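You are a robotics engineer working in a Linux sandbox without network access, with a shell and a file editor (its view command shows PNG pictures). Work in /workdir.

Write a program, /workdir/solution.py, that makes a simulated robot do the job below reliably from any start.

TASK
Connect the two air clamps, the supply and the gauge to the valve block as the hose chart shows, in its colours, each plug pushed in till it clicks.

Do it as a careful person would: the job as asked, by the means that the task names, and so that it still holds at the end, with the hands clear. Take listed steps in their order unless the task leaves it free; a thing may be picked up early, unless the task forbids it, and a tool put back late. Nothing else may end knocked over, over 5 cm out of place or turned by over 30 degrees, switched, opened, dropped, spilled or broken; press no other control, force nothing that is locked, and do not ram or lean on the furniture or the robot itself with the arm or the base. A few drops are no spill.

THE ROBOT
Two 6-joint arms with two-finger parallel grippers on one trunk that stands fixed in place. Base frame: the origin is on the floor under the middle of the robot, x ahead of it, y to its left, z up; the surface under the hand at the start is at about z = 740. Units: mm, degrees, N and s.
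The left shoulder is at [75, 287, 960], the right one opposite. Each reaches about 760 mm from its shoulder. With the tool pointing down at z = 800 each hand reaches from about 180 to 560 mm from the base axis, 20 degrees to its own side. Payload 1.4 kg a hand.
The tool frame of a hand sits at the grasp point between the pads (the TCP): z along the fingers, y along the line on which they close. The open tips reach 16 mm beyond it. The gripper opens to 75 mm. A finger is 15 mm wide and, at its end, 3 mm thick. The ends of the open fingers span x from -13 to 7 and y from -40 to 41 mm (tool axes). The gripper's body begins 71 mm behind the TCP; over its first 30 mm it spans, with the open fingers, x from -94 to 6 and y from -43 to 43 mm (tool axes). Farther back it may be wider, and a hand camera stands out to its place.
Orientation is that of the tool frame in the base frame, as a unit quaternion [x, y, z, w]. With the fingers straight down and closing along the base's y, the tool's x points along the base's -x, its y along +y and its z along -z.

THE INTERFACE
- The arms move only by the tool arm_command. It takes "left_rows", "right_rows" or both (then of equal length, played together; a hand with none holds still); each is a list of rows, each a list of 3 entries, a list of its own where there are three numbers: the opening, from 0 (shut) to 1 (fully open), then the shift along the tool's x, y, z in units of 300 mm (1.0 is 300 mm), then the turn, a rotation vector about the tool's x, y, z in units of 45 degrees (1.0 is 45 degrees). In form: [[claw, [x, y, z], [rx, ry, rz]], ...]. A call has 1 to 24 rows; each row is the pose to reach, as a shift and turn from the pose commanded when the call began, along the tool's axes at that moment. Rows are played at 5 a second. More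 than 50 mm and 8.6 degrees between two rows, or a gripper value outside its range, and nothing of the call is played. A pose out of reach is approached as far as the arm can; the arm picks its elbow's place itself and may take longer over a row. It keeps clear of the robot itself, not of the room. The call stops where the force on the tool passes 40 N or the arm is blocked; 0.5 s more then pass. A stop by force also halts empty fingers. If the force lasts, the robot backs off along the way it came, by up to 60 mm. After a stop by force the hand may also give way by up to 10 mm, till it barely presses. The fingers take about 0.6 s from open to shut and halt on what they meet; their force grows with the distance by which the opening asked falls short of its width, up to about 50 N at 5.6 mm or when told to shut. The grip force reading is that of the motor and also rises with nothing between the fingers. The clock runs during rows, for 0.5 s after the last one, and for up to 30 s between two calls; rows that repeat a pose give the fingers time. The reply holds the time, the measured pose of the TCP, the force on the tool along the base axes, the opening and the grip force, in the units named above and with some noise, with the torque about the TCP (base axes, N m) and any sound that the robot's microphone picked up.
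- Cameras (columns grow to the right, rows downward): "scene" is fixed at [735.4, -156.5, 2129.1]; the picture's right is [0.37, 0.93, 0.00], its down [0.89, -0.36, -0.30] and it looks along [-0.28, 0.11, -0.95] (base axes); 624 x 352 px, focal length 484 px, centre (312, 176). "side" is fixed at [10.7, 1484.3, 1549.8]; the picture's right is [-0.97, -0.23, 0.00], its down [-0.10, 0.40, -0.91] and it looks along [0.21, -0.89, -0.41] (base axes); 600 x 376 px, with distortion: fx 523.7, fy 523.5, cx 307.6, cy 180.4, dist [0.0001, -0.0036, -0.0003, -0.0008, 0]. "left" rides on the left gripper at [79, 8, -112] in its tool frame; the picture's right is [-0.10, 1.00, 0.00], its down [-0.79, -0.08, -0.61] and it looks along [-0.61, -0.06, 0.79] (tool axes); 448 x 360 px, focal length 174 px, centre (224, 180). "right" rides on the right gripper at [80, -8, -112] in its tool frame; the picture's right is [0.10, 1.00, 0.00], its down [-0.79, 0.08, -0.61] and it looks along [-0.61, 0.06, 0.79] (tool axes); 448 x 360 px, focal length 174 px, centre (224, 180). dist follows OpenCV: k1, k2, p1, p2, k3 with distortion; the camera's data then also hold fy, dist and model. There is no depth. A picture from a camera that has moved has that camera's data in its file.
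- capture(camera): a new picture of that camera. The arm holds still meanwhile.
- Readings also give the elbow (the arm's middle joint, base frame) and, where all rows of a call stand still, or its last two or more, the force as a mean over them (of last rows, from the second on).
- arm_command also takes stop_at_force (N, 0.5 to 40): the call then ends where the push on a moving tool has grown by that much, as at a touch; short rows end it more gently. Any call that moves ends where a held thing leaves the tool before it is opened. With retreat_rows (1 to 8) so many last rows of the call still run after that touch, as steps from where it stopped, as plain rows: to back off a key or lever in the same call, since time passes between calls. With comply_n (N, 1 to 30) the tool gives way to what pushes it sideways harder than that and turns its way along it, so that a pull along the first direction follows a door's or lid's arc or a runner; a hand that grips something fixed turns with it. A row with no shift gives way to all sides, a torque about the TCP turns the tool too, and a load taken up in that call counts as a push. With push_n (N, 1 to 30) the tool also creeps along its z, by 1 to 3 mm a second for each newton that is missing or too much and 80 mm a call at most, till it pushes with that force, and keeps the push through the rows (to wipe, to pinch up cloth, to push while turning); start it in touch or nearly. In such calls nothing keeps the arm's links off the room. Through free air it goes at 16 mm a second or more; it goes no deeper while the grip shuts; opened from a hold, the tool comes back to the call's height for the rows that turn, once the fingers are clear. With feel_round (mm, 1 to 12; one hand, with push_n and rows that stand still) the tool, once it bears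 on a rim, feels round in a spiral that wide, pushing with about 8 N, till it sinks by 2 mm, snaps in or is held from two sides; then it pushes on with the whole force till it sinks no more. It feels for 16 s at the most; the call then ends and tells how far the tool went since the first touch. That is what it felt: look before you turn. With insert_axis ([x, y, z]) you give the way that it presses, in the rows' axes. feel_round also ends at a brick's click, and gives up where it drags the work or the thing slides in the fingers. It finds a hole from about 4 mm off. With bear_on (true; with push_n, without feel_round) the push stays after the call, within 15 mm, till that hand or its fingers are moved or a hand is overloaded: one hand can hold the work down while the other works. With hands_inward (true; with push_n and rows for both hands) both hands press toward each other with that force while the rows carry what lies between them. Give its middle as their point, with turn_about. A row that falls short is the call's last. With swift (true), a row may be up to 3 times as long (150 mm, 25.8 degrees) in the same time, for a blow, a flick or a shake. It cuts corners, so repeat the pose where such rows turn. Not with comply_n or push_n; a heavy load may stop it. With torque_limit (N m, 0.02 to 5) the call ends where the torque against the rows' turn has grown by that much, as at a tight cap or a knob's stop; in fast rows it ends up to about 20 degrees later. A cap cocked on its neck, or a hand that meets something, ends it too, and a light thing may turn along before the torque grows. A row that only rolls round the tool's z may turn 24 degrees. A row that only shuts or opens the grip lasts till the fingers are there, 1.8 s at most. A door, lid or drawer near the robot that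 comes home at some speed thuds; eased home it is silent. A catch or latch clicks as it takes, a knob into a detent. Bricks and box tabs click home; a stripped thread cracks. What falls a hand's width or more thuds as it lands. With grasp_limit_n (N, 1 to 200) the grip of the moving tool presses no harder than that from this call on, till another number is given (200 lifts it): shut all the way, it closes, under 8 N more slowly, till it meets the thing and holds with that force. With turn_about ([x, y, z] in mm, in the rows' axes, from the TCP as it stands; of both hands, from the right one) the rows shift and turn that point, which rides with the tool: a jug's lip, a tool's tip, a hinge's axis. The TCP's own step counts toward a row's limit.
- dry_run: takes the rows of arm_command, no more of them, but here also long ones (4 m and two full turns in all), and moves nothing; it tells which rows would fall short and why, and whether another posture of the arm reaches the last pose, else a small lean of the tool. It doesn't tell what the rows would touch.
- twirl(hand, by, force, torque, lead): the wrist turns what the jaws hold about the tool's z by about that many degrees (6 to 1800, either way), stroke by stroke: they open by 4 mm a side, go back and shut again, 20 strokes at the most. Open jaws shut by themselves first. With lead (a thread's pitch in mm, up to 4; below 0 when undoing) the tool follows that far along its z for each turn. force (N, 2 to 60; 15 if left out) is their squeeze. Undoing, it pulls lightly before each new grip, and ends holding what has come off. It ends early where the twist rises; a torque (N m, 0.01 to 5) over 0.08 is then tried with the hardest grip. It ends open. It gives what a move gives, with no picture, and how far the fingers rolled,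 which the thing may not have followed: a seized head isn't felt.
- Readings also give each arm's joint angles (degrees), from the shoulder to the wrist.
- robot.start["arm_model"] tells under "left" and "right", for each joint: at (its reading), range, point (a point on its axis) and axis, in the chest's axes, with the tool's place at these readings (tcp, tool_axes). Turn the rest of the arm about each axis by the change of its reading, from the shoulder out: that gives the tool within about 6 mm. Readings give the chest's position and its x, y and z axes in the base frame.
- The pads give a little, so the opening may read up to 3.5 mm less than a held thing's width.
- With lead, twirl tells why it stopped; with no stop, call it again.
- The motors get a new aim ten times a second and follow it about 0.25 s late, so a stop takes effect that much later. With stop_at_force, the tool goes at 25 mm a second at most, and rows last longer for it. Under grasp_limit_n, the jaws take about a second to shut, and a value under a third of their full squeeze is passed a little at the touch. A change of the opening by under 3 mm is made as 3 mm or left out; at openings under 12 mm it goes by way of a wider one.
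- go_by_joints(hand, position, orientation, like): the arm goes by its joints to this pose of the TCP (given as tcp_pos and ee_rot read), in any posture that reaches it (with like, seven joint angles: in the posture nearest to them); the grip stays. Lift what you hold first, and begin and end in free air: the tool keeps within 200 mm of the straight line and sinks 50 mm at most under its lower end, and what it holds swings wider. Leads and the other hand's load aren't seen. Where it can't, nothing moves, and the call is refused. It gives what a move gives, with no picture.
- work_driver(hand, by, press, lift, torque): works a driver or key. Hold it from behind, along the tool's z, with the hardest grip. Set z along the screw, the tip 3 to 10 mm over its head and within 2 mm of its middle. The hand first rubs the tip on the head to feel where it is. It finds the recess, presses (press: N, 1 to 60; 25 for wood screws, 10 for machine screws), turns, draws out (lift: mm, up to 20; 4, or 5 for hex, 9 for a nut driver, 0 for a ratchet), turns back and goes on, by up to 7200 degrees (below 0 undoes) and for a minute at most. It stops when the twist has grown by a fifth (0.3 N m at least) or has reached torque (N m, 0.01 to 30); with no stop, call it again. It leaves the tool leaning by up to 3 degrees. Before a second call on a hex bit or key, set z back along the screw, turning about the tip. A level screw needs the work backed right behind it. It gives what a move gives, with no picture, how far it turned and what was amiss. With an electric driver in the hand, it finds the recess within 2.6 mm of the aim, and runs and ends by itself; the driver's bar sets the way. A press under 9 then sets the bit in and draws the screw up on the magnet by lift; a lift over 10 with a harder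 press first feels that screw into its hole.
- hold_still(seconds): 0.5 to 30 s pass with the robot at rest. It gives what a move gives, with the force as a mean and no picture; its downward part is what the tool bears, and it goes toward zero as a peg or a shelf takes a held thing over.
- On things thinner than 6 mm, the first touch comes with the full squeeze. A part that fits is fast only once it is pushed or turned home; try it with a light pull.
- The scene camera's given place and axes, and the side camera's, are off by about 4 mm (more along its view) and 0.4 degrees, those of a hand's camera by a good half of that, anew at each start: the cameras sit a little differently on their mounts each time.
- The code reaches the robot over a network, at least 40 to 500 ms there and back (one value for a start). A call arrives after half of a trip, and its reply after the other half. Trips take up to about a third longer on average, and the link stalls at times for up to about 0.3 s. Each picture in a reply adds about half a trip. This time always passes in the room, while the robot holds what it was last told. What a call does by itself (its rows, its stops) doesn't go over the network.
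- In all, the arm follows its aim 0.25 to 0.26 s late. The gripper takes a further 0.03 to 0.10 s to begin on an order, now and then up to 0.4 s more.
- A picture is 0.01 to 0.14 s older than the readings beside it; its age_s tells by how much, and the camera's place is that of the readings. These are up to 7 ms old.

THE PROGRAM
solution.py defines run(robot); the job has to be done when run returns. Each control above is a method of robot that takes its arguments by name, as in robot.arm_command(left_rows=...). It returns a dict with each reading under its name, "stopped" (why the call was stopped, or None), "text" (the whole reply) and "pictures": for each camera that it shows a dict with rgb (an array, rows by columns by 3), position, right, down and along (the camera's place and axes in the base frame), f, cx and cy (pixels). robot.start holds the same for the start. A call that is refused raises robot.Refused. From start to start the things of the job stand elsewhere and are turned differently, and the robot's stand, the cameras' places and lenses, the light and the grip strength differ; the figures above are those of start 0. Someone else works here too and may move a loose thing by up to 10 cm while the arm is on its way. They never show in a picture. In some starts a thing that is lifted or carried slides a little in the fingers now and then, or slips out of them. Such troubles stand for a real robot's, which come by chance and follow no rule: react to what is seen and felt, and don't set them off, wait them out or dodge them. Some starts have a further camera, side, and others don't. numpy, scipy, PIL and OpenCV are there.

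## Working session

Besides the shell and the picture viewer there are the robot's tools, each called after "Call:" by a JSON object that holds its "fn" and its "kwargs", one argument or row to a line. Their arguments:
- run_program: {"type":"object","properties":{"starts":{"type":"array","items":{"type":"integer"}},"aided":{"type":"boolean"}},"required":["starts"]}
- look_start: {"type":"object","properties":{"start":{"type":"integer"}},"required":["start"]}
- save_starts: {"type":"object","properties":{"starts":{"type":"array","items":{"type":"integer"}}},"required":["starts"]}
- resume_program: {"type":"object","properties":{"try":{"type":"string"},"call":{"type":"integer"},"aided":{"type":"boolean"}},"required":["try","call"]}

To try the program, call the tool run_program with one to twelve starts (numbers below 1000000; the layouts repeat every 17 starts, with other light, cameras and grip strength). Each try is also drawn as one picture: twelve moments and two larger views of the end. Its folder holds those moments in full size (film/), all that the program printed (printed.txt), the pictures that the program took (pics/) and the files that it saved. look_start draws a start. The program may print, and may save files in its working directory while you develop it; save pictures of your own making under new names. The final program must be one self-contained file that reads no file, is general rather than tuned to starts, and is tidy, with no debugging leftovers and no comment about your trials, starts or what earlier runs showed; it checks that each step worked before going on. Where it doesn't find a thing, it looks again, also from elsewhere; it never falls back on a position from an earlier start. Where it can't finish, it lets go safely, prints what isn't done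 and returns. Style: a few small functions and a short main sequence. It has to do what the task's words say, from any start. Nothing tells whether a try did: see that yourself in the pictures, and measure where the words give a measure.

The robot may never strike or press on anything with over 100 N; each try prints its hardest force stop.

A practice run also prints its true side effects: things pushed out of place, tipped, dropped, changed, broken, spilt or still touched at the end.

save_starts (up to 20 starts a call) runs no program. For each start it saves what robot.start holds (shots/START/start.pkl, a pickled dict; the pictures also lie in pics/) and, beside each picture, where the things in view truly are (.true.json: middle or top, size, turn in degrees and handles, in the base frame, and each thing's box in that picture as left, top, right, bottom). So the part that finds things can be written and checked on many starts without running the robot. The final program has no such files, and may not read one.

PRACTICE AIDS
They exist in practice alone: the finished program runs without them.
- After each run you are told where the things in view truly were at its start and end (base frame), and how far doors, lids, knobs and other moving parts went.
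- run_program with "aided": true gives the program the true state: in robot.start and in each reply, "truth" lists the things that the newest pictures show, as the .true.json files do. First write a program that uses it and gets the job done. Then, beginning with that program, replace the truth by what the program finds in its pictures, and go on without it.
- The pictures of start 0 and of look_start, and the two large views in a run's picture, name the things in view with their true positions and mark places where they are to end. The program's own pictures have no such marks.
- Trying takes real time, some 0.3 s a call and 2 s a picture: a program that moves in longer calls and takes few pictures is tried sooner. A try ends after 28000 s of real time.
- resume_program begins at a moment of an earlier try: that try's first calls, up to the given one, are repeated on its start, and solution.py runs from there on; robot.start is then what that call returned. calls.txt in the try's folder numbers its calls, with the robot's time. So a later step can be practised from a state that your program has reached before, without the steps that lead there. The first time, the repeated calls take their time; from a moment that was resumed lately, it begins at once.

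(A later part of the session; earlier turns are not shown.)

```bash
cd /workdir; cat > mont.py <<'E'
import cv2,numpy as np,sys,glob
def mont(ims,cols,scale=1,out='v.png',labels=None):
    ims=[cv2.resize(i,None,fx=scale,fy=scale,interpolation=cv2.INTER_CUBIC) for i in ims]
    H=max(i.shape[0] for i in ims);W=max(i.shape[1] for i in ims)
    rows=(len(ims)+cols-1)//cols
    o=np.zeros((rows*H,cols*W,3),np.uint8)
    for k,i in enumerate(ims):
        o[k//cols*H:k//cols*H+i.shape[0],k%cols*W:k%cols*W+i.shape[1]]=i
        if labels: cv2.putText(o,str(labels[k]),(k%cols*W+3,k//cols*H+14),0,0.5,(0,255,0),1)
    cv2.imwrite(out,o)
if __name__=='__main__':
    fs=sys.argv[3:]
    mont([cv2.imread(f) for f in fs],int(sys.argv[1]),float(sys.argv[2]),labels=[f.split('/')[-1][:-4] for f in fs])
E
python3 mont.py 3 1.3 $(ls runs/003_start0/pics/*_left.png | tail -9); cp runs/003_start0/pics/017_side.png v1.png
```

```text
cp: cannot stat 'runs/003_start0/pics/017_side.png': No such file or directory
```

View /workdir/v.png

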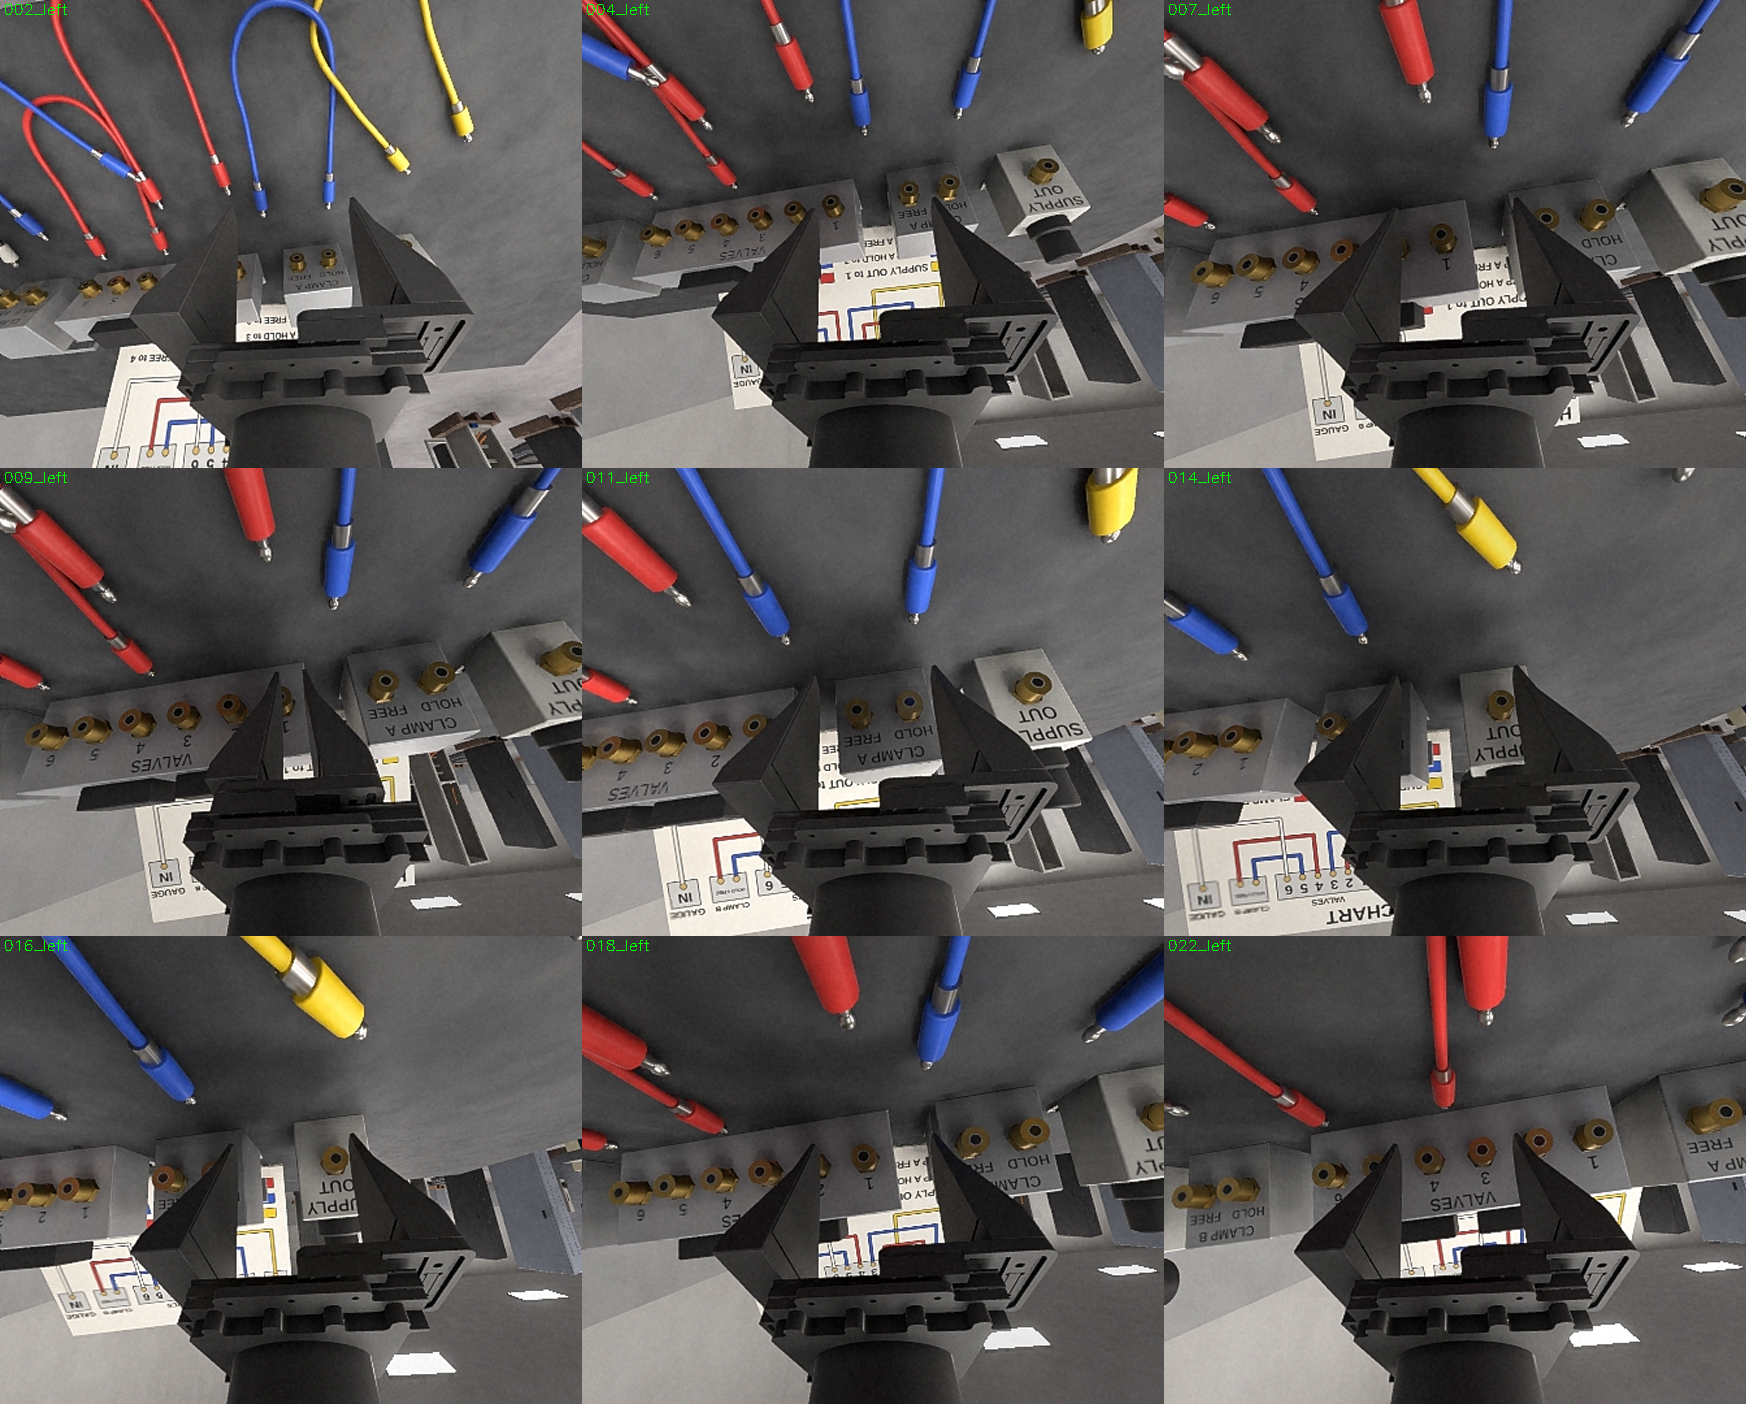

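```bash
cd /workdir; python3 - <<E
import cv2
from mont import mont
a=cv2.imread('runs/003_start0/pics/022_left.png')[120:240,100:400]
b=cv2.imread('runs/003_start0/pics/009_left.png')[50:240,150:448]
cv2.imwrite('v.png',__import__('numpy').vstack([cv2.resize(x[:,:298],None,fx=4.5,fy=4.5,interpolation=cv2.INTER_CUBIC) for x in (a,b)]))
E
```

```text
(no output)
```

View /workdir/v.png

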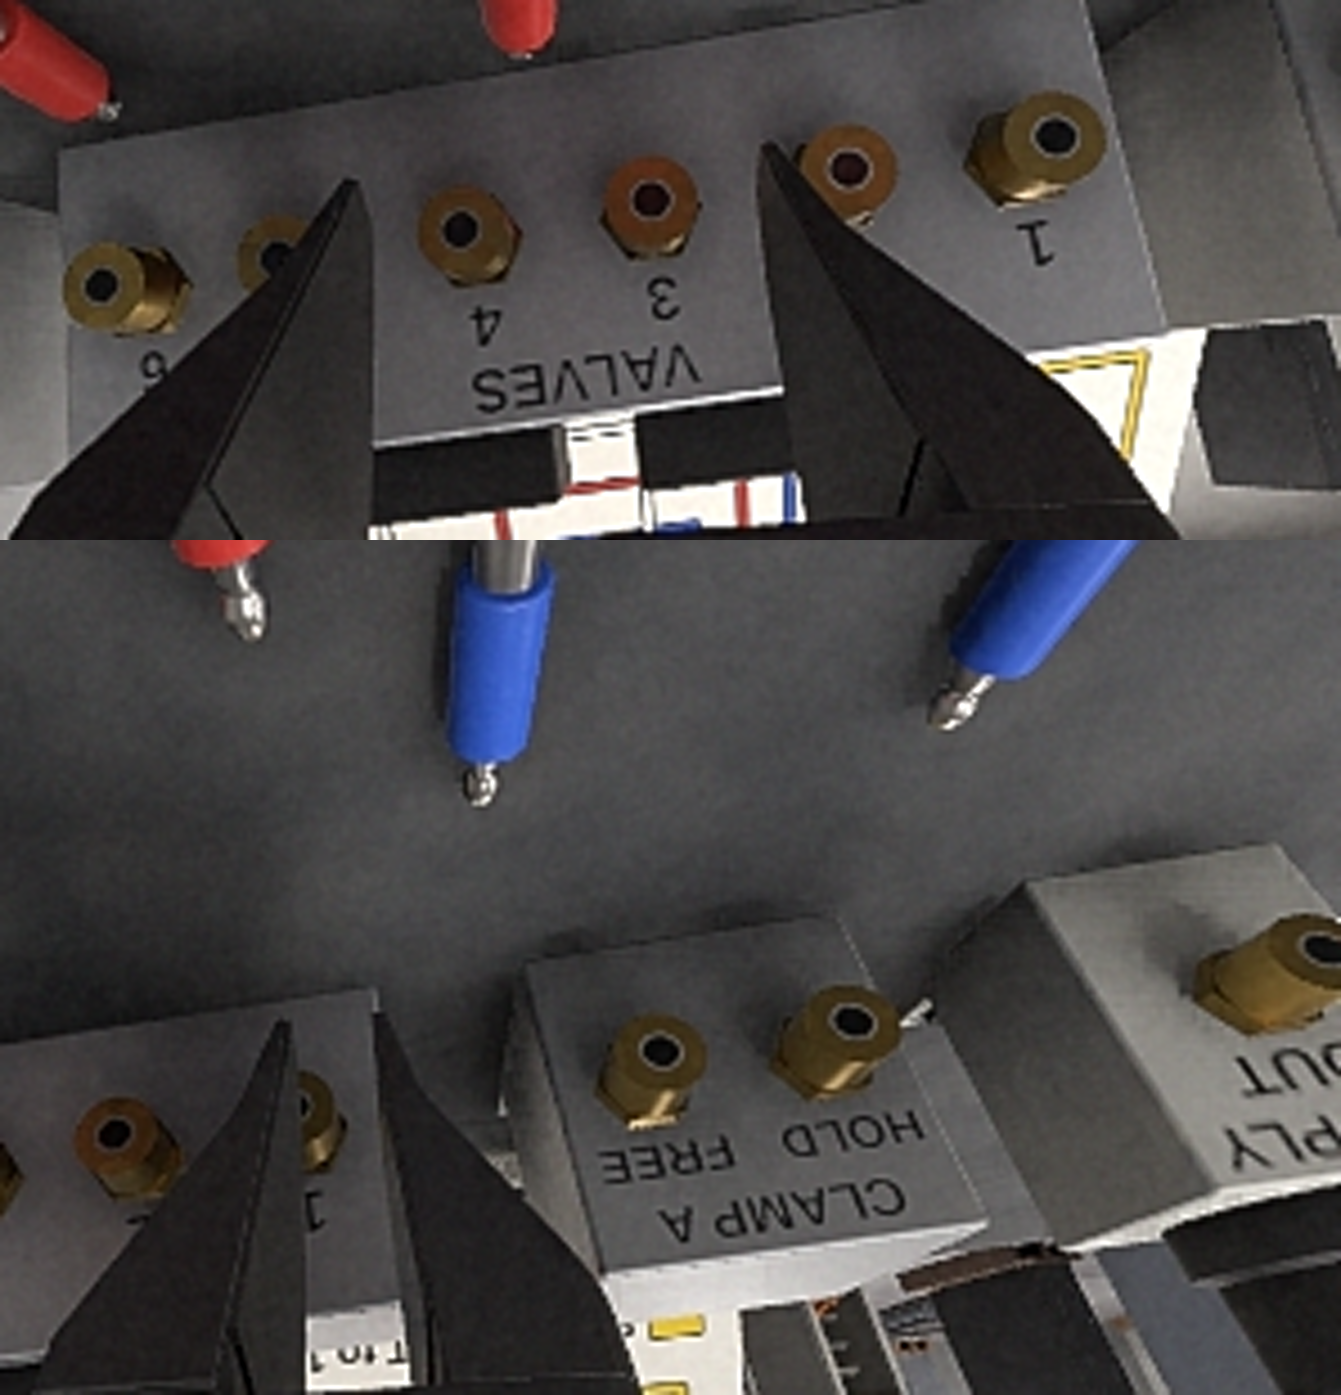

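```bash
cd /workdir; cat > solution.py <<'E'
import numpy as np, pickle, time, os, sys
from scipy.spatial.transform import Rotation as Rot
def Rtool(yaw,tilt):
    R0=np.array([[-1,0,0],[0,1,0],[0,0,-1.]])
    return Rot.from_euler('z',yaw,degrees=True).as_matrix()@Rot.from_euler('y',-tilt,degrees=True).as_matrix()@R0
class Arm:
    def __init__(s,robot,h):
        s.r=robot;s.h=h;s.last=robot.start;s.g=1.0
        s.cp=s.pos();s.cR=s.rot()
    def pos(s): return np.array(s.last[s.h+'_tcp_pos'])
    def rot(s): return Rot.from_quat(s.last[s.h+'_ee_rot']).as_matrix()
    def go(s,p,R,g=None,step=35,**kw):
        if g is not None: s.g=g
        d=s.cR.T@(np.array(p)-s.cp); w=Rot.from_matrix(s.cR.T@R).as_rotvec(degrees=True)
        n=int(max(1,np.ceil(np.linalg.norm(d)/step),np.ceil(np.linalg.norm(w)/7)))
        rows=[[s.g,list(d*k/n/300),list(w*k/n/45)] for k in range(1,n+1)]
        s.last=s.r.arm_command(**{s.h+'_rows':rows+[rows[-1]]*3},**kw)
        s.cp=np.array(p,float);s.cR=R
        if s.last['stopped'] or np.linalg.norm(s.pos()-s.cp)>12: print('go',np.round(p),'err',(s.pos()-s.cp).round(1),s.last['stopped'])
LOG=[]
def run(robot):
    A={h:Arm(robot,h) for h in ('left','right')}
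    def cap(a):
        r=robot.capture(camera=a.h);r['state']=a.last;r['hand']=a.h;r['cmd']=(a.cp,a.cR);LOG.append(r)
    A['right'].go([280,-380,1000],Rtool(0,0))
    for h,s in (('left',1),('right',-1)):
        a=A[h]
        for p,yaw,t in [((300,120,960),0,0),((330,20,900),0,40),((380,20,840),0,30),((380,150,840),0,30),((380,300,840),0,30),((380,300,840),-25,30),((380,150,840),-25,30),((380,150,840),25,30),((380,0,840),25,30),((420,0,810),0,30),((420,100,810),0,30),((420,200,810),0,30),((420,100,810),0,30),((420,100,830),0,30),((420,100,810),0,30),((330,250,900),0,40),((340,250,920),0,0)]:
            a.go([p[0],p[1]*s,p[2]],Rtool(yaw*s,t));cap(a)
        a.go([280,380*s,1000],Rtool(0,0))
    pickle.dump((robot.start,LOG),open('log.pkl','wb'))
E
```

```text
(no output)
```

Call:
{"fn": "run_program", "kwargs": {
  "starts": [0,9,13],
  "aided": true
}}

```text
start 0: the program ran to its end; ended at 83 s after 71 calls; force stops 0; side effects: none; picture: runs/004_start0/film.png
truly, at the start (base frame, mm): yellow clamp hose middle [273.0, 256.0, 746.0]; yellow hose plug middle [349.0, 355.0, 747.0], turned -57.0 degrees; yellow hose plug middle [382.0, 288.0, 748.0], turned -49.0 degrees; blue clamp hose middle [298.0, 161.0, 746.0]; blue hose plug middle [411.0, 202.0, 747.0], turned -94.0 degrees; blue hose plug middle [410.0, 111.0, 747.0], turned -92.0 degrees; red clamp hose middle [260.0, 15.0, 744.0]; red hose plug middle [369.0, 70.0, 747.0], turned -86.0 degrees; red hose plug middle [376.0, -23.0, 747.0], turned -86.0 degrees; red clamp hose middle [337.0, -84.0, 744.0]; red hose plug middle [452.0, -49.0, 747.0], turned -97.0 degrees; red hose plug middle [447.0, -144.0, 747.0], turned -97.0 degrees; blue clamp hose middle [269.0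, -164.0, 746.0]; blue hose plug middle [339.0, -40.0, 755.0], turned -50.0 degrees; blue hose plug middle [399.0, -206.0, 747.0], turned -83.0 degrees; white clamp hose middle [314.0, -301.0, 744.0]
truly, at the end (base frame, mm): yellow clamp hose middle [273.0, 256.0, 746.0]; yellow hose plug middle [349.0, 355.0, 747.0], turned -57.0 degrees; yellow hose plug middle [382.0, 288.0, 748.0], turned -49.0 degrees; blue clamp hose middle [298.0, 161.0, 746.0]; blue hose plug middle [411.0, 202.0, 747.0], turned -94.0 degrees; blue hose plug middle [410.0, 111.0, 747.0], turned -92.0 degrees; red clamp hose middle [260.0, 15.0, 744.0]; red hose plug middle [369.0, 70.0, 747.0], turned -86.0 degrees; red hose plug middle [376.0, -23.0, 747.0], turned -86.0 degrees; red clamp hose middle [337.0, -84.0, 744.0]; red hose plug middle [452.0, -49.0, 747.0], turned -97.0 degrees; red hose plug middle [447.0, -144.0, 747.0], turned -97.0 degrees; blue clamp hose middle [269.0, -164.0, 746.0]; blue hose plug middle [339.0, -40.0, 755.0], turned -50.0 degrees; blue hose plug middle [399.0, -206.0, 747.0], turned -83.0 degrees; white clamp hose middle [314.0, -301.0, 744.0]
go [420   0 810] err [ 2.3  5.  12.6] None
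go [ 420 -100  830] err [ -6.2  -3.9 -12.7] None

start 9: the program ran to its end; ended at 79 s after 71 calls; force stops 0; side effects: none; picture: runs/004_start9/film.png
truly, at the start (base frame, mm): yellow clamp hose middle [299.0, 291.0, 744.0]; yellow hose plug middle [422.0, 286.0, 747.0], turned -115.0 degrees; yellow hose plug middle [381.0, 199.0, 747.0], turned -115.0 degrees; blue clamp hose middle [281.0, 53.0, 744.0]; blue hose plug middle [367.0, 141.0, 747.0], turned -67.0 degrees; blue hose plug middle [404.0, 53.0, 747.0], turned -67.0 degrees; red clamp hose middle [361.0, -59.0, 744.0]; red hose plug middle [465.0, 7.0, 747.0], turned -81.0 degrees; red hose plug middle [481.0, -88.0, 747.0], turned -81.0 degrees; red clamp hose middle [327.0, -114.0, 749.0]; red hose plug middle [437.0, -53.0, 747.0], turned -82.0 degrees; red hose plug middle [442.0, -150.0, 749.0], turned -83.0 degrees; blue clamp hose middle [363.0, -179.0, 744.0]; blue hose plug middle [485.0, -197.0, 747.0], turned -122.0 degrees; blue hose plug middle [434.0, -279.0, 747.0], turned -122.0 degrees; white clamp hose middle [389.0, -453.0, 744.0]
truly, at the end (base frame, mm): yellow clamp hose middle [299.0, 291.0, 744.0]; yellow hose plug middle [422.0, 286.0, 747.0], turned -115.0 degrees; yellow hose plug middle [381.0, 199.0, 747.0], turned -115.0 degrees; blue clamp hose middle [281.0, 53.0, 744.0]; blue hose plug middle [367.0, 141.0, 747.0], turned -67.0 degrees; blue hose plug middle [404.0, 53.0, 747.0], turned -67.0 degrees; red clamp hose middle [361.0, -59.0, 744.0]; red hose plug middle [465.0, 7.0, 747.0], turned -81.0 degrees; red hose plug middle [481.0, -88.0, 747.0], turned -81.0 degrees; red clamp hose middle [327.0, -114.0, 749.0]; red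 hose plug middle [437.0, -53.0, 747.0], turned -82.0 degrees; red hose plug middle [442.0, -150.0, 749.0], turned -83.0 degrees; blue clamp hose middle [363.0, -179.0, 744.0]; blue hose plug middle [485.0, -197.0, 747.0], turned -122.0 degrees; blue hose plug middle [434.0, -279.0, 747.0], turned -122.0 degrees; white clamp hose middle [389.0, -453.0, 744.0]
go [420   0 810] err [ 3.1 -2.6 11.9] None
go [420 100 830] err [ -6.1   2.2 -11.5] None
go [420   0 810] err [ 3.8  4.8 11.6] None
go [ 420 -100  830] err [ -4.9  -2.2 -12.6] None

start 13: the program ran to its end; ended at 106 s after 71 calls; force stops 0; side effects: none; picture: runs/004_start13/film.png
truly, at the start (base frame, mm): yellow clamp hose middle [255.0, 171.0, 743.0]; yellow hose plug middle [357.0, 236.0, 748.0], turned -81.0 degrees; yellow hose plug middle [376.0, 144.0, 747.0], turned -80.0 degrees; blue clamp hose middle [371.0, 228.0, 744.0]; blue hose plug middle [490.0, 261.0, 747.0], turned -98.0 degrees; blue hose plug middle [477.0, 166.0, 747.0], turned -98.0 degrees; red clamp hose middle [321.0, 11.0, 744.0]; red hose plug middle [419.0, 85.0, 747.0], turned -76.0 degrees; red hose plug middle [442.0, -8.0, 747.0], turned -76.0 degrees; red clamp hose middle [349.0, -36.0, 749.0]; red hose plug middle [453.0, -42.0, 749.0], turned 103.0 degrees; red hose plug middle [446.0, -83.0, 748.0], turned 49.0 degrees; blue clamp hose middle [391.0, -226.0, 744.0]; blue hose plug middle [511.0, -222.0, 747.0], turned -111.0 degrees; blue hose plug middle [488.0, -293.0, 747.0], turned -101.0 degrees; white clamp hose middle [347.0, -401.0, 744.0]
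truly, at the end (base frame, mm): yellow clamp hose middle [255.0, 171.0, 743.0]; yellow hose plug middle [357.0, 236.0, 748.0], turned -81.0 degrees; yellow hose plug middle [376.0, 144.0, 747.0], turned -80.0 degrees; blue clamp hose middle [371.0, 228.0, 744.0]; blue hose plug middle [490.0, 261.0, 747.0], turned -98.0 degrees; blue hose plug middle [477.0, 166.0, 747.0], turned -98.0 degrees; red clamp hose middle [321.0, 11.0, 744.0]; red hose plug middle [419.0, 85.0, 747.0], turned -76.0 degrees; red hose plug middle [442.0, -8.0, 747.0], turned -76.0 degrees; red clamp hose middle [349.0, -36.0, 749.0]; red hose plug middle [453.0, -42.0, 749.0], turned 103.0 degrees; red hose plug middle [446.0, -83.0, 748.0], turned 49.0 degrees; blue clamp hose middle [391.0, -226.0, 744.0]; blue hose plug middle [511.0, -222.0, 747.0], turned -111.0 degrees; blue hose plug middle [488.0, -293.0, 747.0], turned -101.0 degrees; white clamp hose middle [347.0, -401.0, 744.0]
go [420   0 810] err [ 3.7 -5.6 14.2] None
go [420 100 830] err [ -4.3   3.  -14.9] None
go [420   0 810] err [ 1.6  3.8 12. ] None
go [ 420 -100  830] err [ -5.7  -2.  -12.8] None
```

```bash
cd /workdir; cat > dev.py <<'E'
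import numpy as np,cv2,pickle
from scipy import ndimage as ndi
from scipy.spatial.transform import Rotation as Rot
from mont import mont
def balance(rgb):
    im=rgb.astype(np.float32)
    s=im.sum(2)+1
    grey=(np.ptp(im,axis=2)<0.12*s)&(s>90)&(s<600)
    g=np.median(im[grey]/s[grey,None],axis=0)*3
    return im/g.astype(np.float32)
def holes(im):
    r,g,b=cv2.GaussianBlur(im,(0,0),0.6).transpose(2,0,1)
    warm=np.minimum(r-b,3*(g-b))*(r>g*0.98)
    warm=np.clip(warm/(r+15),0,0.55)
    best=np.zeros_like(r);size=np.zeros_like(r)
    H,W=r.shape
    for rad in (3,3.8,4.8,6,7.5,9.5):
        w=cv2.GaussianBlur(warm,(0,0),rad/6); v=cv2.GaussianBlur(r,(0,0),rad/6)
        ring=np.array([cv2.warpAffine(w,np.float32([[1,0,rad*np.cos(a)],[0,1,rad*np.sin(a)]]),(W,H)) for a in np.arange(12)*np.pi/6])
        ringv=np.array([cv2.warpAffine(v,np.float32([[1,0,rad*np.cos(a)],[0,1,rad*np.sin(a)]]),(W,H)) for a in np.arange(12)*np.pi/6])
        sc=np.sort(ring,0)[1]*np.clip(1-cv2.GaussianBlur(r,(0,0),rad/5)/(np.sort(ringv,0)[2]+1),0,1)
        size[sc>best]=rad;best=np.maximum(best,sc)
    out=[]
    for y,x in zip(*np.nonzero((best==ndi.maximum_filter(best,9))&(best>0.08))):
        rad=size[y,x];c=np.array([x,y],float)
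        k=int(rad*1.2)+1
        if min(x,y,W-1-x,H-1-y)<k: continue
        yy,xx=np.mgrid[y-k:y+k+1,x-k:x+k+1];p=im[y-k:y+k+1,x-k:x+k+1,0]
        for _ in range(4):
            d=np.hypot(xx-c[0],yy-c[1])
            top=np.median(p[(d>rad*.8)&(d<rad*1.2)]);lo=p[d<rad*.5].min()
            w=np.clip((top*0.8+lo*.2-p),0,(top-lo)*0.6)*np.clip(rad*.8-d+.5,0,1)+1e-6
            c=np.array([(w*xx).sum(),(w*yy).sum()])/w.sum()
        out.append((c[0],c[1],rad,best[y,x]))
    return np.array(out).reshape(-1,4)
def cam(p):
    return np.array(p['position']),np.array([p['right'],p['down'],p['along']]).T
def proj(p,X,C=None,R=None):
    if C is None: C,R=cam(p)
    x=(np.asarray(X)-C)@R
    return x[...,:2]/x[...,2:]*p['f']+[p['cx']-.5,p['cy']-.5]
if __name__=='__main__':
    import sys
    st,L=pickle.load(open(sys.argv[1]+'/log.pkl','rb'))
    ims=[]
    for r in [L[i] for i in (0,1,2,5,9,10,18,22,27)]:
        p=r['pictures'][r['hand']];im=balance(p['rgb']);v=np.clip(im[...,::-1],0,255).astype(np.uint8).copy()
        for x,y,rad,s in holes(im):
            cv2.circle(v,(int(x*16),int(y*16)),int(rad*2*16),(0,255,0),1,cv2.LINE_AA,4);cv2.putText(v,f'{s*100:.0f}',(int(x)-6,int(y)-12),0,.3,(255,255,255))
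        for t in r.get('truth',[]):
            if 'plug' in t['name']:
                u=proj(p,t['centre'])
                if abs(u).max()<1000: cv2.drawMarker(v,tuple(u.round().astype(int)),(255,0,255),cv2.MARKER_CROSS,8)
        ims.append(v[:270])
    mont(ims,3,1.2)
E
python3 dev.py runs/004_start9
```

```text
(no output)
```

View /workdir/v.png

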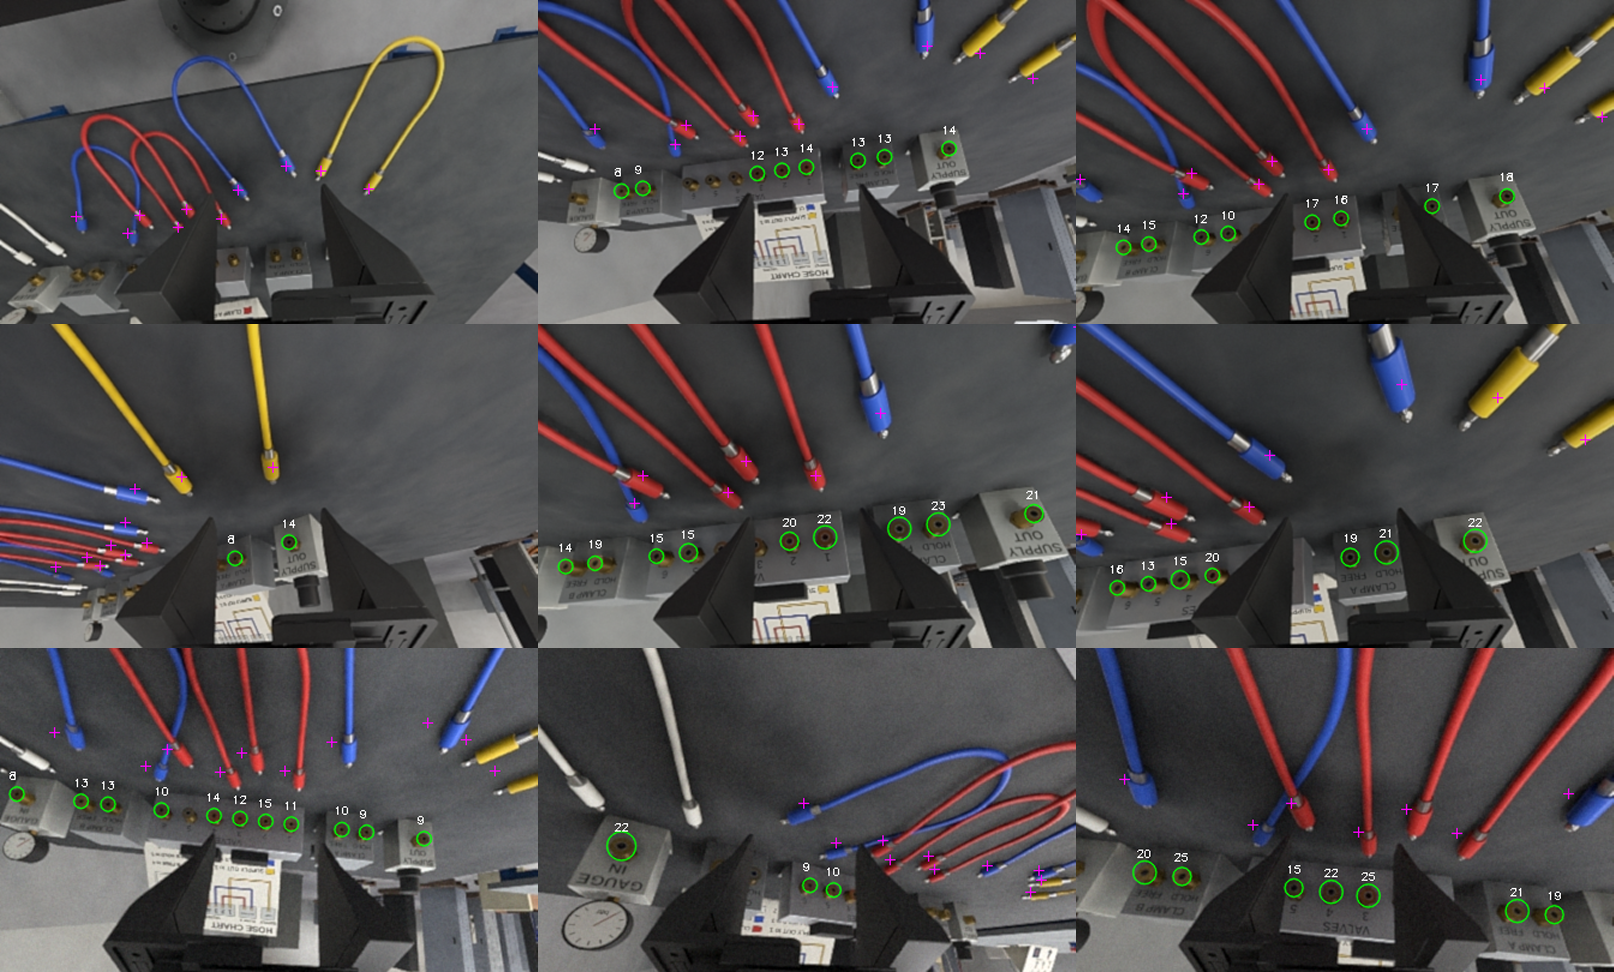

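```bash
cd /workdir; cat > ba.py <<'E'
from dev import *
import sys
from scipy.optimize import least_squares
def masks(im):
    r,g,b=im.transpose(2,0,1)
    return {'r':(r>1.9*g)&(r>70)&(g<1.5*b+10),'b':(b>1.6*r)&(b>70),'y':(g>2*b)&(g>115)&(r>g)}
def sleeves(p,im,truth):
    M=masks(im);out=[]
    for t in truth:
        if 'plug' not in t['name']: continue
        X=np.array(t['centre']);C,R=cam(p);z=(X-C)@R[:,2]
        if z<70: continue
        u=proj(p,X);w=15*p['f']/z
        if not(20<u[0]<428 and 20<u[1]<250): continue
        dt=ndi.distance_transform_edt(M[t['name'][0]])
        core=dt>w*0.33
        lab,n=ndi.label(core)
        cs=[np.array(ndi.center_of_mass(lab==i))[::-1] for i in range(1,n+1) if (lab==i).sum()>3 and w*.4<dt[lab==i].max()<w*.8]
        cs=sorted(cs,key=lambda c:np.linalg.norm(c-u))
        if cs and np.linalg.norm(cs[0]-u)<24 and (len(cs)<2 or np.linalg.norm(cs[1]-u)>np.linalg.norm(cs[0]-u)+12): out.append((X,cs[0]))
    return out
OFF=np.array([347,243,199,110,66,22,-22,-66,-110,-199,-243,-347.])
def line(q,off=OFF): return np.c_[q[0]-np.sin(q[3])*off,q[1]+np.cos(q[3])*off,q[2]+0*off]
if __name__=='__main__':
    st,L=pickle.load(open(sys.argv[1]+'/log.pkl','rb'))
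    truth=st['truth'];D=[]
    for r in L:
        p=r['pictures'][r['hand']];im=balance(p['rgb'])
        D.append(dict(p=p,h=holes(im),s=sleeves(p,im,truth),r=r))
    # initial line from the far views
    def pose(d,e):
        C,R=cam(d['p']);T=np.array(d['r']['state'][d['r']['hand']+'_tcp_pos']);E=Rot.from_rotvec(e[3:],degrees=True).as_matrix()
        return T+e[:3]+E@(C-T),E@R
    d=D[18];C,R=cam(d['p']);ray=np.c_[(d['h'][:,:2]-[223.5,179.5])/d['p']['f'],np.ones(len(d['h']))]@R.T
    P=C+ray*((780-C[2])/ray[:,2])[:,None]
    q=np.array(eval(sys.argv[2]),float)
    for d in D:
        def f(e,d=d): return np.r_[np.ravel([proj(d['p'],X,*pose(d,e))-u for X,u in d['s']]),e[:3]/5,e[3:]/3]
        d['e']=least_squares(f,np.zeros(6),loss='soft_l1').x
    off=OFF.copy();dd=np.zeros((12,3))
    for it in range(4):
        S=line(q)+dd
        for d in D:
            d['m']=[]
            U=proj(d['p'],S,*pose(d,d['e']))
            for h in d['h']:
                k=np.argmin(np.linalg.norm(U-h[:2],axis=1))
                if np.linalg.norm(U[k]-h[:2])<(12,8,3,2)[it]: d['m'].append((k,h[:2]))
        def F(x):
            S=line(x[:4])+x[4:40].reshape(12,3);o=[x[4:40]/(0.1 if it<2 else 5)]
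            for i,d in enumerate(D):
                e=x[40+6*i:46+6*i];C,R=pose(d,e)
                if d['s']: o.append((proj(d['p'],np.array([X for X,u in d['s']]),C,R)-[u for X,u in d['s']]).ravel()/1.0)
                if d['m']: o.append((proj(d['p'],S[[k for k,u in d['m']]],C,R)-[u for k,u in d['m']]).ravel()/.25)
                o+= [e[:3]/8,e[3:]/4]
            return np.concatenate(o)
        x=least_squares(F,np.r_[q,dd.ravel(),np.ravel([d['e'] for d in D])],loss='soft_l1',max_nfev=15).x
        q=x[:4];dd=x[4:40].reshape(12,3)
        for i,d in enumerate(D): d['e']=x[40+6*i:46+6*i]
    S=line(q)+dd;np.set_printoptions(suppress=True,precision=1,linewidth=150)
    print(q[:3],np.degrees(q[3]));print(S.T);print(np.linalg.norm(np.diff(S,axis=0),axis=1))
    for d in D:
        r=d['r'];res=[np.linalg.norm(proj(d['p'],S[k],*pose(d,d['e']))-u) for k,u in d['m']]
        print(r['hand'][0],r['cmd'][0],len(d['s']),len(d['m']),d['e'],'%.2f'%(np.mean(res) if res else 0))
    pickle.dump((S,D),open(sys.argv[1]+'/ba.pkl','wb'))
E
python3 ba.py runs/004_start0 "[487,-58,780,0.007]"
```

```text
[486.8 -50.8 781. ] -0.08577510517317467
[[ 487.9  487.4  487.3  486.7  486.7  486.4  486.5  486.5  486.5  486.6  486.7  486.8]
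 [ 294.7  191.4  147.4   59.4   15.5  -28.4  -72.4 -116.5 -160.6 -248.9 -293.3 -397.7]
 [ 780.2  780.6  780.7  781.   781.1  781.1  781.2  781.3  781.1  781.1  781.1  781. ]]
[103.3  44.1  87.9  43.9  43.9  44.   44.1  44.1  88.3  44.5 104.4]
l [300. 120. 960.] 10 1 [ 5.5  4.1 -2.8  3.   2.  -2.1] 0.25
l [330.  20. 900.] 6 12 [ 9.8 10.7 -9.4  4.7  1.  -1.5] 0.11
l [380.  20. 840.] 6 10 [ 7.   8.5 -7.5  4.2  2.3 -1.9] 0.08
l [380. 150. 840.] 6 8 [ 4.9  5.7 -8.   3.5  3.  -1.8] 0.09
l [380. 300. 840.] 4 5 [ 3.  -0.5 -7.2  2.   4.2 -1.6] 0.09
l [380. 300. 840.] 8 2 [-0.  -3.  -6.6  1.9  3.1 -0.5] 0.08
l [380. 150. 840.] 8 4 [ 5.7  5.3 -8.4  3.1  2.8 -1.4] 0.09
l [380. 150. 840.] 4 5 [ 5.6  7.9 -5.2  3.3  3.8 -1.6] 0.10
l [380.   0. 840.] 5 6 [ 7.7 11.5 -7.7  4.2  1.8 -1.9] 0.09
l [420.   0. 810.] 5 7 [ 6.6  8.  -8.4  4.2  2.8 -1.9] 0.08
l [420. 100. 810.] 4 7 [ 5.   6.4 -7.7  3.7  4.2 -1.9] 0.06
l [420. 200. 810.] 4 6 [ 3.3  3.2 -9.4  2.9  3.2 -1.7] 0.05
l [420. 100. 810.] 5 8 [ 6.7  7.6 -7.3  3.6  4.2 -1.7] 0.04
l [420. 100. 830.] 5 8 [ 6.2  7.6 -7.9  3.5  4.4 -1.8] 0.05
l [420. 100. 810.] 5 8 [ 7.4  7.3 -7.   3.5  4.6 -1.8] 0.08
l [330. 250. 900.] 5 9 [ 6.3  2.1 -7.3  2.9  4.  -1.2] 0.07
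l [340. 250. 920.] 8 2 [ 3.   1.8 -5.9  1.4  1.6 -2.3] 0.09
r [ 300. -120.  960.] 8 0 [ 1.3  4.7  2.  -0.4 -1.7  0.6] 0.00
r [330. -20. 900.] 8 11 [-0.8  4.4  2.6 -0.4 -1.4  0.3] 0.07
r [380. -20. 840.] 8 10 [-2.   4.5  1.4 -0.4 -1.5  0.8] 0.08
r [ 380. -150.  840.] 5 10 [-2.4  3.   2.3 -0.8 -1.6  0.6] 0.07
r [ 380. -300.  840.] 1 8 [-3.  -0.8  4.6 -1.3 -0.8  0.4] 0.06
r [ 380. -300.  840.] 3 3 [-2.7 -2.4  3.6 -1.4 -1.5  0.3] 0.05
r [ 380. -150.  840.] 5 6 [-1.1  0.1  3.  -0.8 -1.8  0.3] 0.28
r [ 380. -150.  840.] 4 6 [-0.4  2.6  4.  -0.7 -0.4  0.4] 0.19
r [380.   0. 840.] 7 7 [-0.8  3.8 -0.3 -0.4 -1.1  0.8] 0.07
r [420.   0. 810.] 5 9 [-2.3  4.2  0.8 -0.5 -1.   0.6] 0.05
r [ 420. -100.  810.] 5 8 [-1.5  3.   2.6 -0.7 -0.1  0.7] 0.09
r [ 420. -200.  810.] 3 7 [-2.3  1.3  2.6 -1.  -1.2  0.5] 0.05
r [ 420. -100.  810.] 4 8 [-0.5  1.3  2.7 -0.6 -0.6  0.4] 0.05
r [ 420. -100.  830.] 5 8 [-0.8  1.6  1.9 -0.7 -0.8  0.5] 0.08
r [ 420. -100.  810.] 4 9 [-0.1  1.3  3.  -0.6 -0.5  0.4] 0.07
r [ 330. -250.  900.] 4 10 [-2.3  1.4  6.8 -1.  -1.2  0.2] 0.06
r [ 340. -250.  920.] 6 1 [-0.6  0.9  1.7 -0.9 -1.8  0.9] 0.01
```

```bash
cd /workdir; sed -i 's/OFF=np.array(\[347,243,199,110,66,22,-22,-66,-110,-199,-243,-347.\])/OFF=np.array([346,242,198,110,66,22,-22,-66,-110,-198,-242,-346.])/' ba.py; python3 - <<E
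from ba import *
for s in (9,13):
    st,L=pickle.load(open(f'runs/004_start{s}/log.pkl','rb'))
    for i in (1,18):
        p=L[i]['pictures'][L[i]['hand']];h=holes(balance(p['rgb']));C,R=cam(p);ray=np.c_[(h[:,:2]-[223.5,179.5])/p['f'],np.ones(len(h))]@R.T
        P=C+ray*((781-C[2])/ray[:,2])[:,None];print(s,i,P[np.argsort(P[:,1]),:2].round().T)
E
```

```text
9 1 [[ 578.  572.  546.  541.  536.  526.  522.  511.]
 [-379. -327.  -81.  -35.   10.   98.  140.  236.]]
9 18 [[ 541.  548.  551.  556.  562.  565.  569.  572.  578.  582.  591.]
 [-420. -327. -285. -198. -107.  -60.  -12.   38.  141.  194.  325.]]
13 1 [[ 513.  533.  538.  543.  549.  554.  587.]
 [-270. -111.  -69.  -26.   18.   63.  323.]]
13 18 [[ 490.  507.  516.  533.  542.  552.  563.  574.  585.  609.  622.]
 [-346. -264. -227. -147. -104.  -59.  -13.   37.   89.  200.  261.]]
```

```bash
cd /workdir; python3 ba.py runs/004_start9 "[555,-110,781,0.03]" | cut -c1-110 | awk 'NR<=5 || NR%2==0'; python3 ba.py runs/004_start13 "[545,-45,781,-0.14]" | awk 'NR<=5 || NR%2==0'
```

```text
[ 534.8 -101.5  782.5] -0.08864324347741935
[[ 535.6  534.8  535.1  534.8  535.   534.9  534.9  534.6  534.4  534.3  534.3  534.5]
 [ 242.2  140.3   96.8    9.2  -34.8  -78.9 -122.9 -166.9 -211.1 -299.6 -343.9 -448.5]
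 [ 781.4  782.   782.   782.3  782.3  782.5  782.5  782.7  782.8  783.   783.1  783. ]]
[101.9  43.5  87.6  44.   44.1  44.1  44.   44.2  88.5  44.3 104.5]
l [300. 120. 960.] 9 0 [ 2.7 -1.3 -2.7  0.5 -0.3 -2.9] 0.00
l [380.  20. 840.] 7 7 [ 0.6  0.3 -3.5  1.6 -0.5 -2.6] 0.08
l [380. 300. 840.] 3 5 [ 5.6 -2.1 -6.6  1.4 -0.5 -2.6] 0.05
l [380. 150. 840.] 7 3 [ 5.6  0.3 -3.5  1.3 -0.6 -2.5] 0.07
l [380.   0. 840.] 6 7 [ 0.8  1.9 -3.8  1.5 -0.  -2.4] 0.08
l [420. 100. 810.] 4 7 [ 2.4  0.4 -3.7  1.6  0.1 -2.7] 0.06
l [420. 100. 810.] 4 6 [ 4.1  1.8 -3.2  1.5 -0.  -2.6] 0.05
l [420. 100. 810.] 4 7 [ 4.2  1.2 -2.   1.5  0.5 -2.6] 0.08
l [340. 250. 920.] 7 0 [ 4.6  0.7 -5.9  0.2 -0.5 -3.1] 0.00
r [330. -20. 900.] 5 10 [  5.1  -9.6 -10.5  -2.7   1.2  -1.9] 0.07
r [ 380. -150.  840.] 5 9 [ -3.5  -5.2 -10.2  -1.9   1.9  -2. ] 0.07
r [ 380. -300.  840.] 5 2 [ 0.1 -5.1 -7.1  3.2  6.3 -0.4] 0.45
r [ 380. -150.  840.] 6 5 [-1.3 -6.9 -7.1 -1.8  1.8 -2. ] 0.09
r [420.   0. 810.] 5 6 [ 1.5 -8.7 -9.1 -2.6  2.2 -1.8] 0.10
r [ 420. -200.  810.] 5 4 [ -4.5  -3.2 -10.   -1.2   2.1  -2.1] 0.08
r [ 420. -100.  830.] 7 5 [ -2.   -7.3 -10.2  -2.    2.1  -1.9] 0.05
r [ 330. -250.  900.] 4 10 [ -3.7  -0.9 -10.5  -0.7   3.   -2. ] 0.09
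[535.1 -51.  781.4] -0.12937443551016622
[[ 536.1  535.4  535.4  535.2  535.2  535.   535.1  535.   534.9  534.8  534.3  534.3]
 [ 293.2  190.5  146.8   59.1   15.2  -28.6  -72.7 -116.7 -160.7 -249.  -292.9 -396.7]
 [ 780.7  781.   781.2  781.3  781.3  781.5  781.4  781.5  781.6  781.8  781.9  782. ]]
[102.7  43.7  87.7  43.9  43.8  44.   44.   44.   88.3  43.9 103.8]
l [300. 120. 960.] 9 0 [-0.3 -2.7 -0.4 -1.5 -0.1  2.4] 0.00
l [380.  20. 840.] 7 10 [-6.4 -4.   1.2 -2.3  0.8  1.7] 0.07
l [380. 300. 840.] 5 6 [-1.9 -4.7  2.2 -2.3 -0.1  1.8] 0.10
l [380. 150. 840.] 8 4 [-6.  -1.7  2.4 -2.3  0.8  1.8] 0.05
l [380.   0. 840.] 5 5 [-3.  -3.9 -0.6 -2.4  0.1  1.9] 0.07
l [420. 100. 810.] 6 7 [-4.8 -4.1  0.8 -2.3  0.6  1.9] 0.07
l [420. 100. 810.] 7 8 [-4.8 -4.5  2.4 -2.4  1.   1.7] 0.05
l [420. 100. 810.] 6 8 [-4.  -3.2  2.3 -2.4  1.   1.9] 0.05
l [340. 250. 920.] 7 0 [ 1.1 -5.   2.5 -1.  -0.5  2.5] 0.00
r [330. -20. 900.] 6 11 [  6.5 -10.8  -5.7  -4.9   2.    1.8] 0.09
r [ 380. -150.  840.] 4 7 [ 0.7 -6.5 -1.4 -3.5  4.7  2.3] 0.06
r [ 380. -300.  840.] 2 4 [-1.3  0.8 -3.8 -1.9  3.5  2.2] 0.09
r [ 380. -150.  840.] 3 7 [ 0.2 -8.4 -2.3 -3.3  4.1  2.1] 0.07
r [420.   0. 810.] 4 9 [ 1.7 -8.9 -6.4 -4.2  2.7  2.3] 0.06
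r [ 420. -200.  810.] 3 6 [-2.1 -4.7 -5.6 -3.   3.8  2.2] 0.04
r [ 420. -100.  830.] 4 6 [ 0.3 -7.9 -5.1 -3.6  3.8  2.3] 0.04
r [ 330. -250.  900.] 3 10 [ 1.2 -3.  -4.9 -3.2  4.1  1.8] 0.07
```

```bash
cd /workdir; cat > kin.py <<'E'
from ba import *
def axes(model,q,chest=np.array([0,0,960.])):
    R=np.eye(3);t=np.zeros(3);out=[]
    for i in range(7):
        a=np.array(model['axis'][i]);p=np.array(model['point'][i])
        if not a.any(): continue
        out.append((R@a,R@p+t+chest))
        E=Rot.from_rotvec(R@a*(q[i]-model['at'][i]),degrees=True).as_matrix();pp=R@p+t
        R,t=E@R,E@(t-pp)+pp
    return out,R@model['tcp']+t+chest,R@np.array(model['tool_axes']).T
if __name__=='__main__':
  np.set_printoptions(suppress=True,precision=1,linewidth=150)
  for s in (0,9,13):
    st,L=pickle.load(open(f'runs/004_start{s}/log.pkl','rb'));S,D=pickle.load(open(f'runs/004_start{s}/ba.pkl','rb'))
    for h in ('left','right'):
      for mode in (0,1):
        A=[];B=[]
        for d in D:
            r=d['r']
            if r['hand']!=h or len(d['m'])<4 or len(d['s'])<3: continue
            q=r['state'][h+'_joint angles'];ax,tcp,Rt=axes(st['arm_model'][h],q)
            T=np.array(r['state'][h+'_tcp_pos']);Rt=Rot.from_quat(r['state'][h+'_ee_rot']).as_matrix()
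            if mode==0 and s==0 and h=='left': print((tcp-T),end='')
            J=np.array([np.r_[np.cross(a,T-p)*np.pi/180,a] for a,p in ax]).T
            C=cam(d['p'])[0]
            M=np.zeros((6,6));M[:3,:3]=Rt;M[3:,3:]=Rt;M[:3,3:]=np.cross(Rt.T,T-C).T*np.pi/180
            lag=np.r_[r['cmd'][0]-T,Rot.from_matrix(r['cmd'][1]@Rt.T).as_rotvec(degrees=True)]
            dq=np.linalg.solve(J,lag)
            A.append(np.c_[J,M,J*np.tanh(dq/0.3)*mode]);B.append(d['e'])
        A=np.array(A);B=np.array(B);w=np.array([1,1,1,3,3,3.])
        pri=np.r_[[2]*6,[2]*3,[.3]*3,[.5]*6]
        x=np.linalg.lstsq(np.r_[(A*w[:,None]).reshape(-1,18),np.diag(1/pri)],np.r_[(B*w).ravel(),np.zeros(18)],rcond=None)[0]
        print(s,h,x[:6],x[6:12],x[12:],'res',(B-A@x).std(0),'raw',B.std(0))
E
python3 kin.py
```

```text
[-0.  -0.3 -0.1][ 0.2 -0.3  0.2][0.2 0.1 0.1][ 0.4 -0.1  0.3][-0.4  0.1 -0.5][ 0.1 -0.1 -0. ][-0.1 -0.2 -0.5][-0.2 -0.1 -0.1][ 0.4  0.4 -0. ][ 0.2 -0.2  0.4][ 0.1  0.2 -0.2][ 0.  -0.   0.5][ 0.2 -0.2  0.5][ 0.  -0.1  0.1]0 left [-0.6  1.4 -2.3  4.5  0.6 -2.6] [-5.8 -3.4  7.7  0.2  0.5  0.2] [0. 0. 0. 0. 0. 0.] res [0.9 2.  1.6 0.1 0.7 0.1] raw [1.7 3.1 1.  0.7 1.  0.2]
0 left [-0.6  1.5 -2.3  4.5  0.6 -2.6] [-5.8 -3.2  7.5  0.2  0.5  0.2] [-0.3 -0.   0.  -0.  -0.1 -0.1] res [0.7 1.6 1.6 0.1 0.7 0.1] raw [1.7 3.1 1.  0.7 1.  0.2]
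0 right [ 0.3  0.7  0.2 -1.4  0.7 -0.6] [ 0.7  1.5 -6.5  0.1 -0.2 -0.1] [0. 0. 0. 0. 0. 0.] res [0.9 0.8 1.1 0.1 0.5 0.1] raw [0.8 1.4 1.6 0.2 0.5 0.2]
0 right [ 0.3  0.7  0.1 -1.4  0.7 -0.6] [ 1.   1.3 -6.7  0.1 -0.2 -0.1] [-0.2 -0.  -0.   0.  -0.1 -0.1] res [0.8 0.5 1.  0.1 0.5 0.1] raw [0.8 1.4 1.6 0.2 0.5 0.2]
9 left [ 0.6 -0.2  0.3 -0.   0.2 -2.4] [-2.8  0.6  6.9 -0.2 -0.2  0. ] [0. 0. 0. 0. 0. 0.] res [1.2 1.2 1.1 0.1 0.4 0.1] raw [1.7 1.4 1.2 0.1 0.4 0.2]
9 left [ 0.6 -0.1  0.2 -0.2  0.1 -2.5] [-2.2  0.9  6.2 -0.3 -0.1  0. ] [-0.2 -0.1 -0.   0.   0.1 -0. ] res [1.  1.1 0.9 0.1 0.4 0.1] raw [1.7 1.4 1.2 0.1 0.4 0.2]
9 right [-0.7  0.7 -0.2  2.5  0.7  1.1] [-1.9  4.3  4.4  0.3 -0.1 -0.2] [0. 0. 0. 0. 0. 0.] res [0.8 1.3 1.  0.2 0.3 0.1] raw [2.8 3.  1.  0.7 0.5 0.2]
9 right [-0.7  0.8 -0.2  2.4  0.7  1.1] [-1.5  4.2  4.1  0.3 -0.  -0.2] [-0.1 -0.   0.   0.   0.1 -0. ] res [0.6 1.2 1.  0.2 0.3 0.1] raw [2.8 3.  1.  0.7 0.5 0.2]
13 left [-0.1  0.   0.2 -0.3 -1.3  2.6] [ 1.2  0.2 -4.   0.1  0.  -0.1] [0. 0. 0. 0. 0. 0.] res [1.  0.7 0.8 0.1 0.3 0.1] raw [1.6 1.1 1.1 0.1 0.4 0.2]
13 left [-0.1  0.   0.3 -0.4 -1.4  2.5] [ 1.   0.  -4.   0.1 -0.  -0.1] [-0.1 -0.  -0.  -0.1  0.   0. ] res [1.  0.6 0.8 0.1 0.3 0.1] raw [1.6 1.1 1.1 0.1 0.4 0.2]
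13 right [-0.5  1.2 -1.6  4.1  0.3 -3. ] [-6.1  3.1  2.8 -0.1  0.4 -0.2] [0. 0. 0. 0. 0. 0.] res [1.  1.1 1.6 0.1 0.5 0.1] raw [2.  2.9 1.4 0.7 0.8 0.2]
13 right [-0.5  1.2 -1.7  4.   0.3 -3. ] [-5.4  2.8  2.6 -0.1  0.5 -0.2] [-0.1 -0.  -0.  -0.1  0.1  0. ] res [0.8 1.  1.6 0.1 0.5 0.1] raw [2.  2.9 1.4 0.7 0.8 0.2]
```

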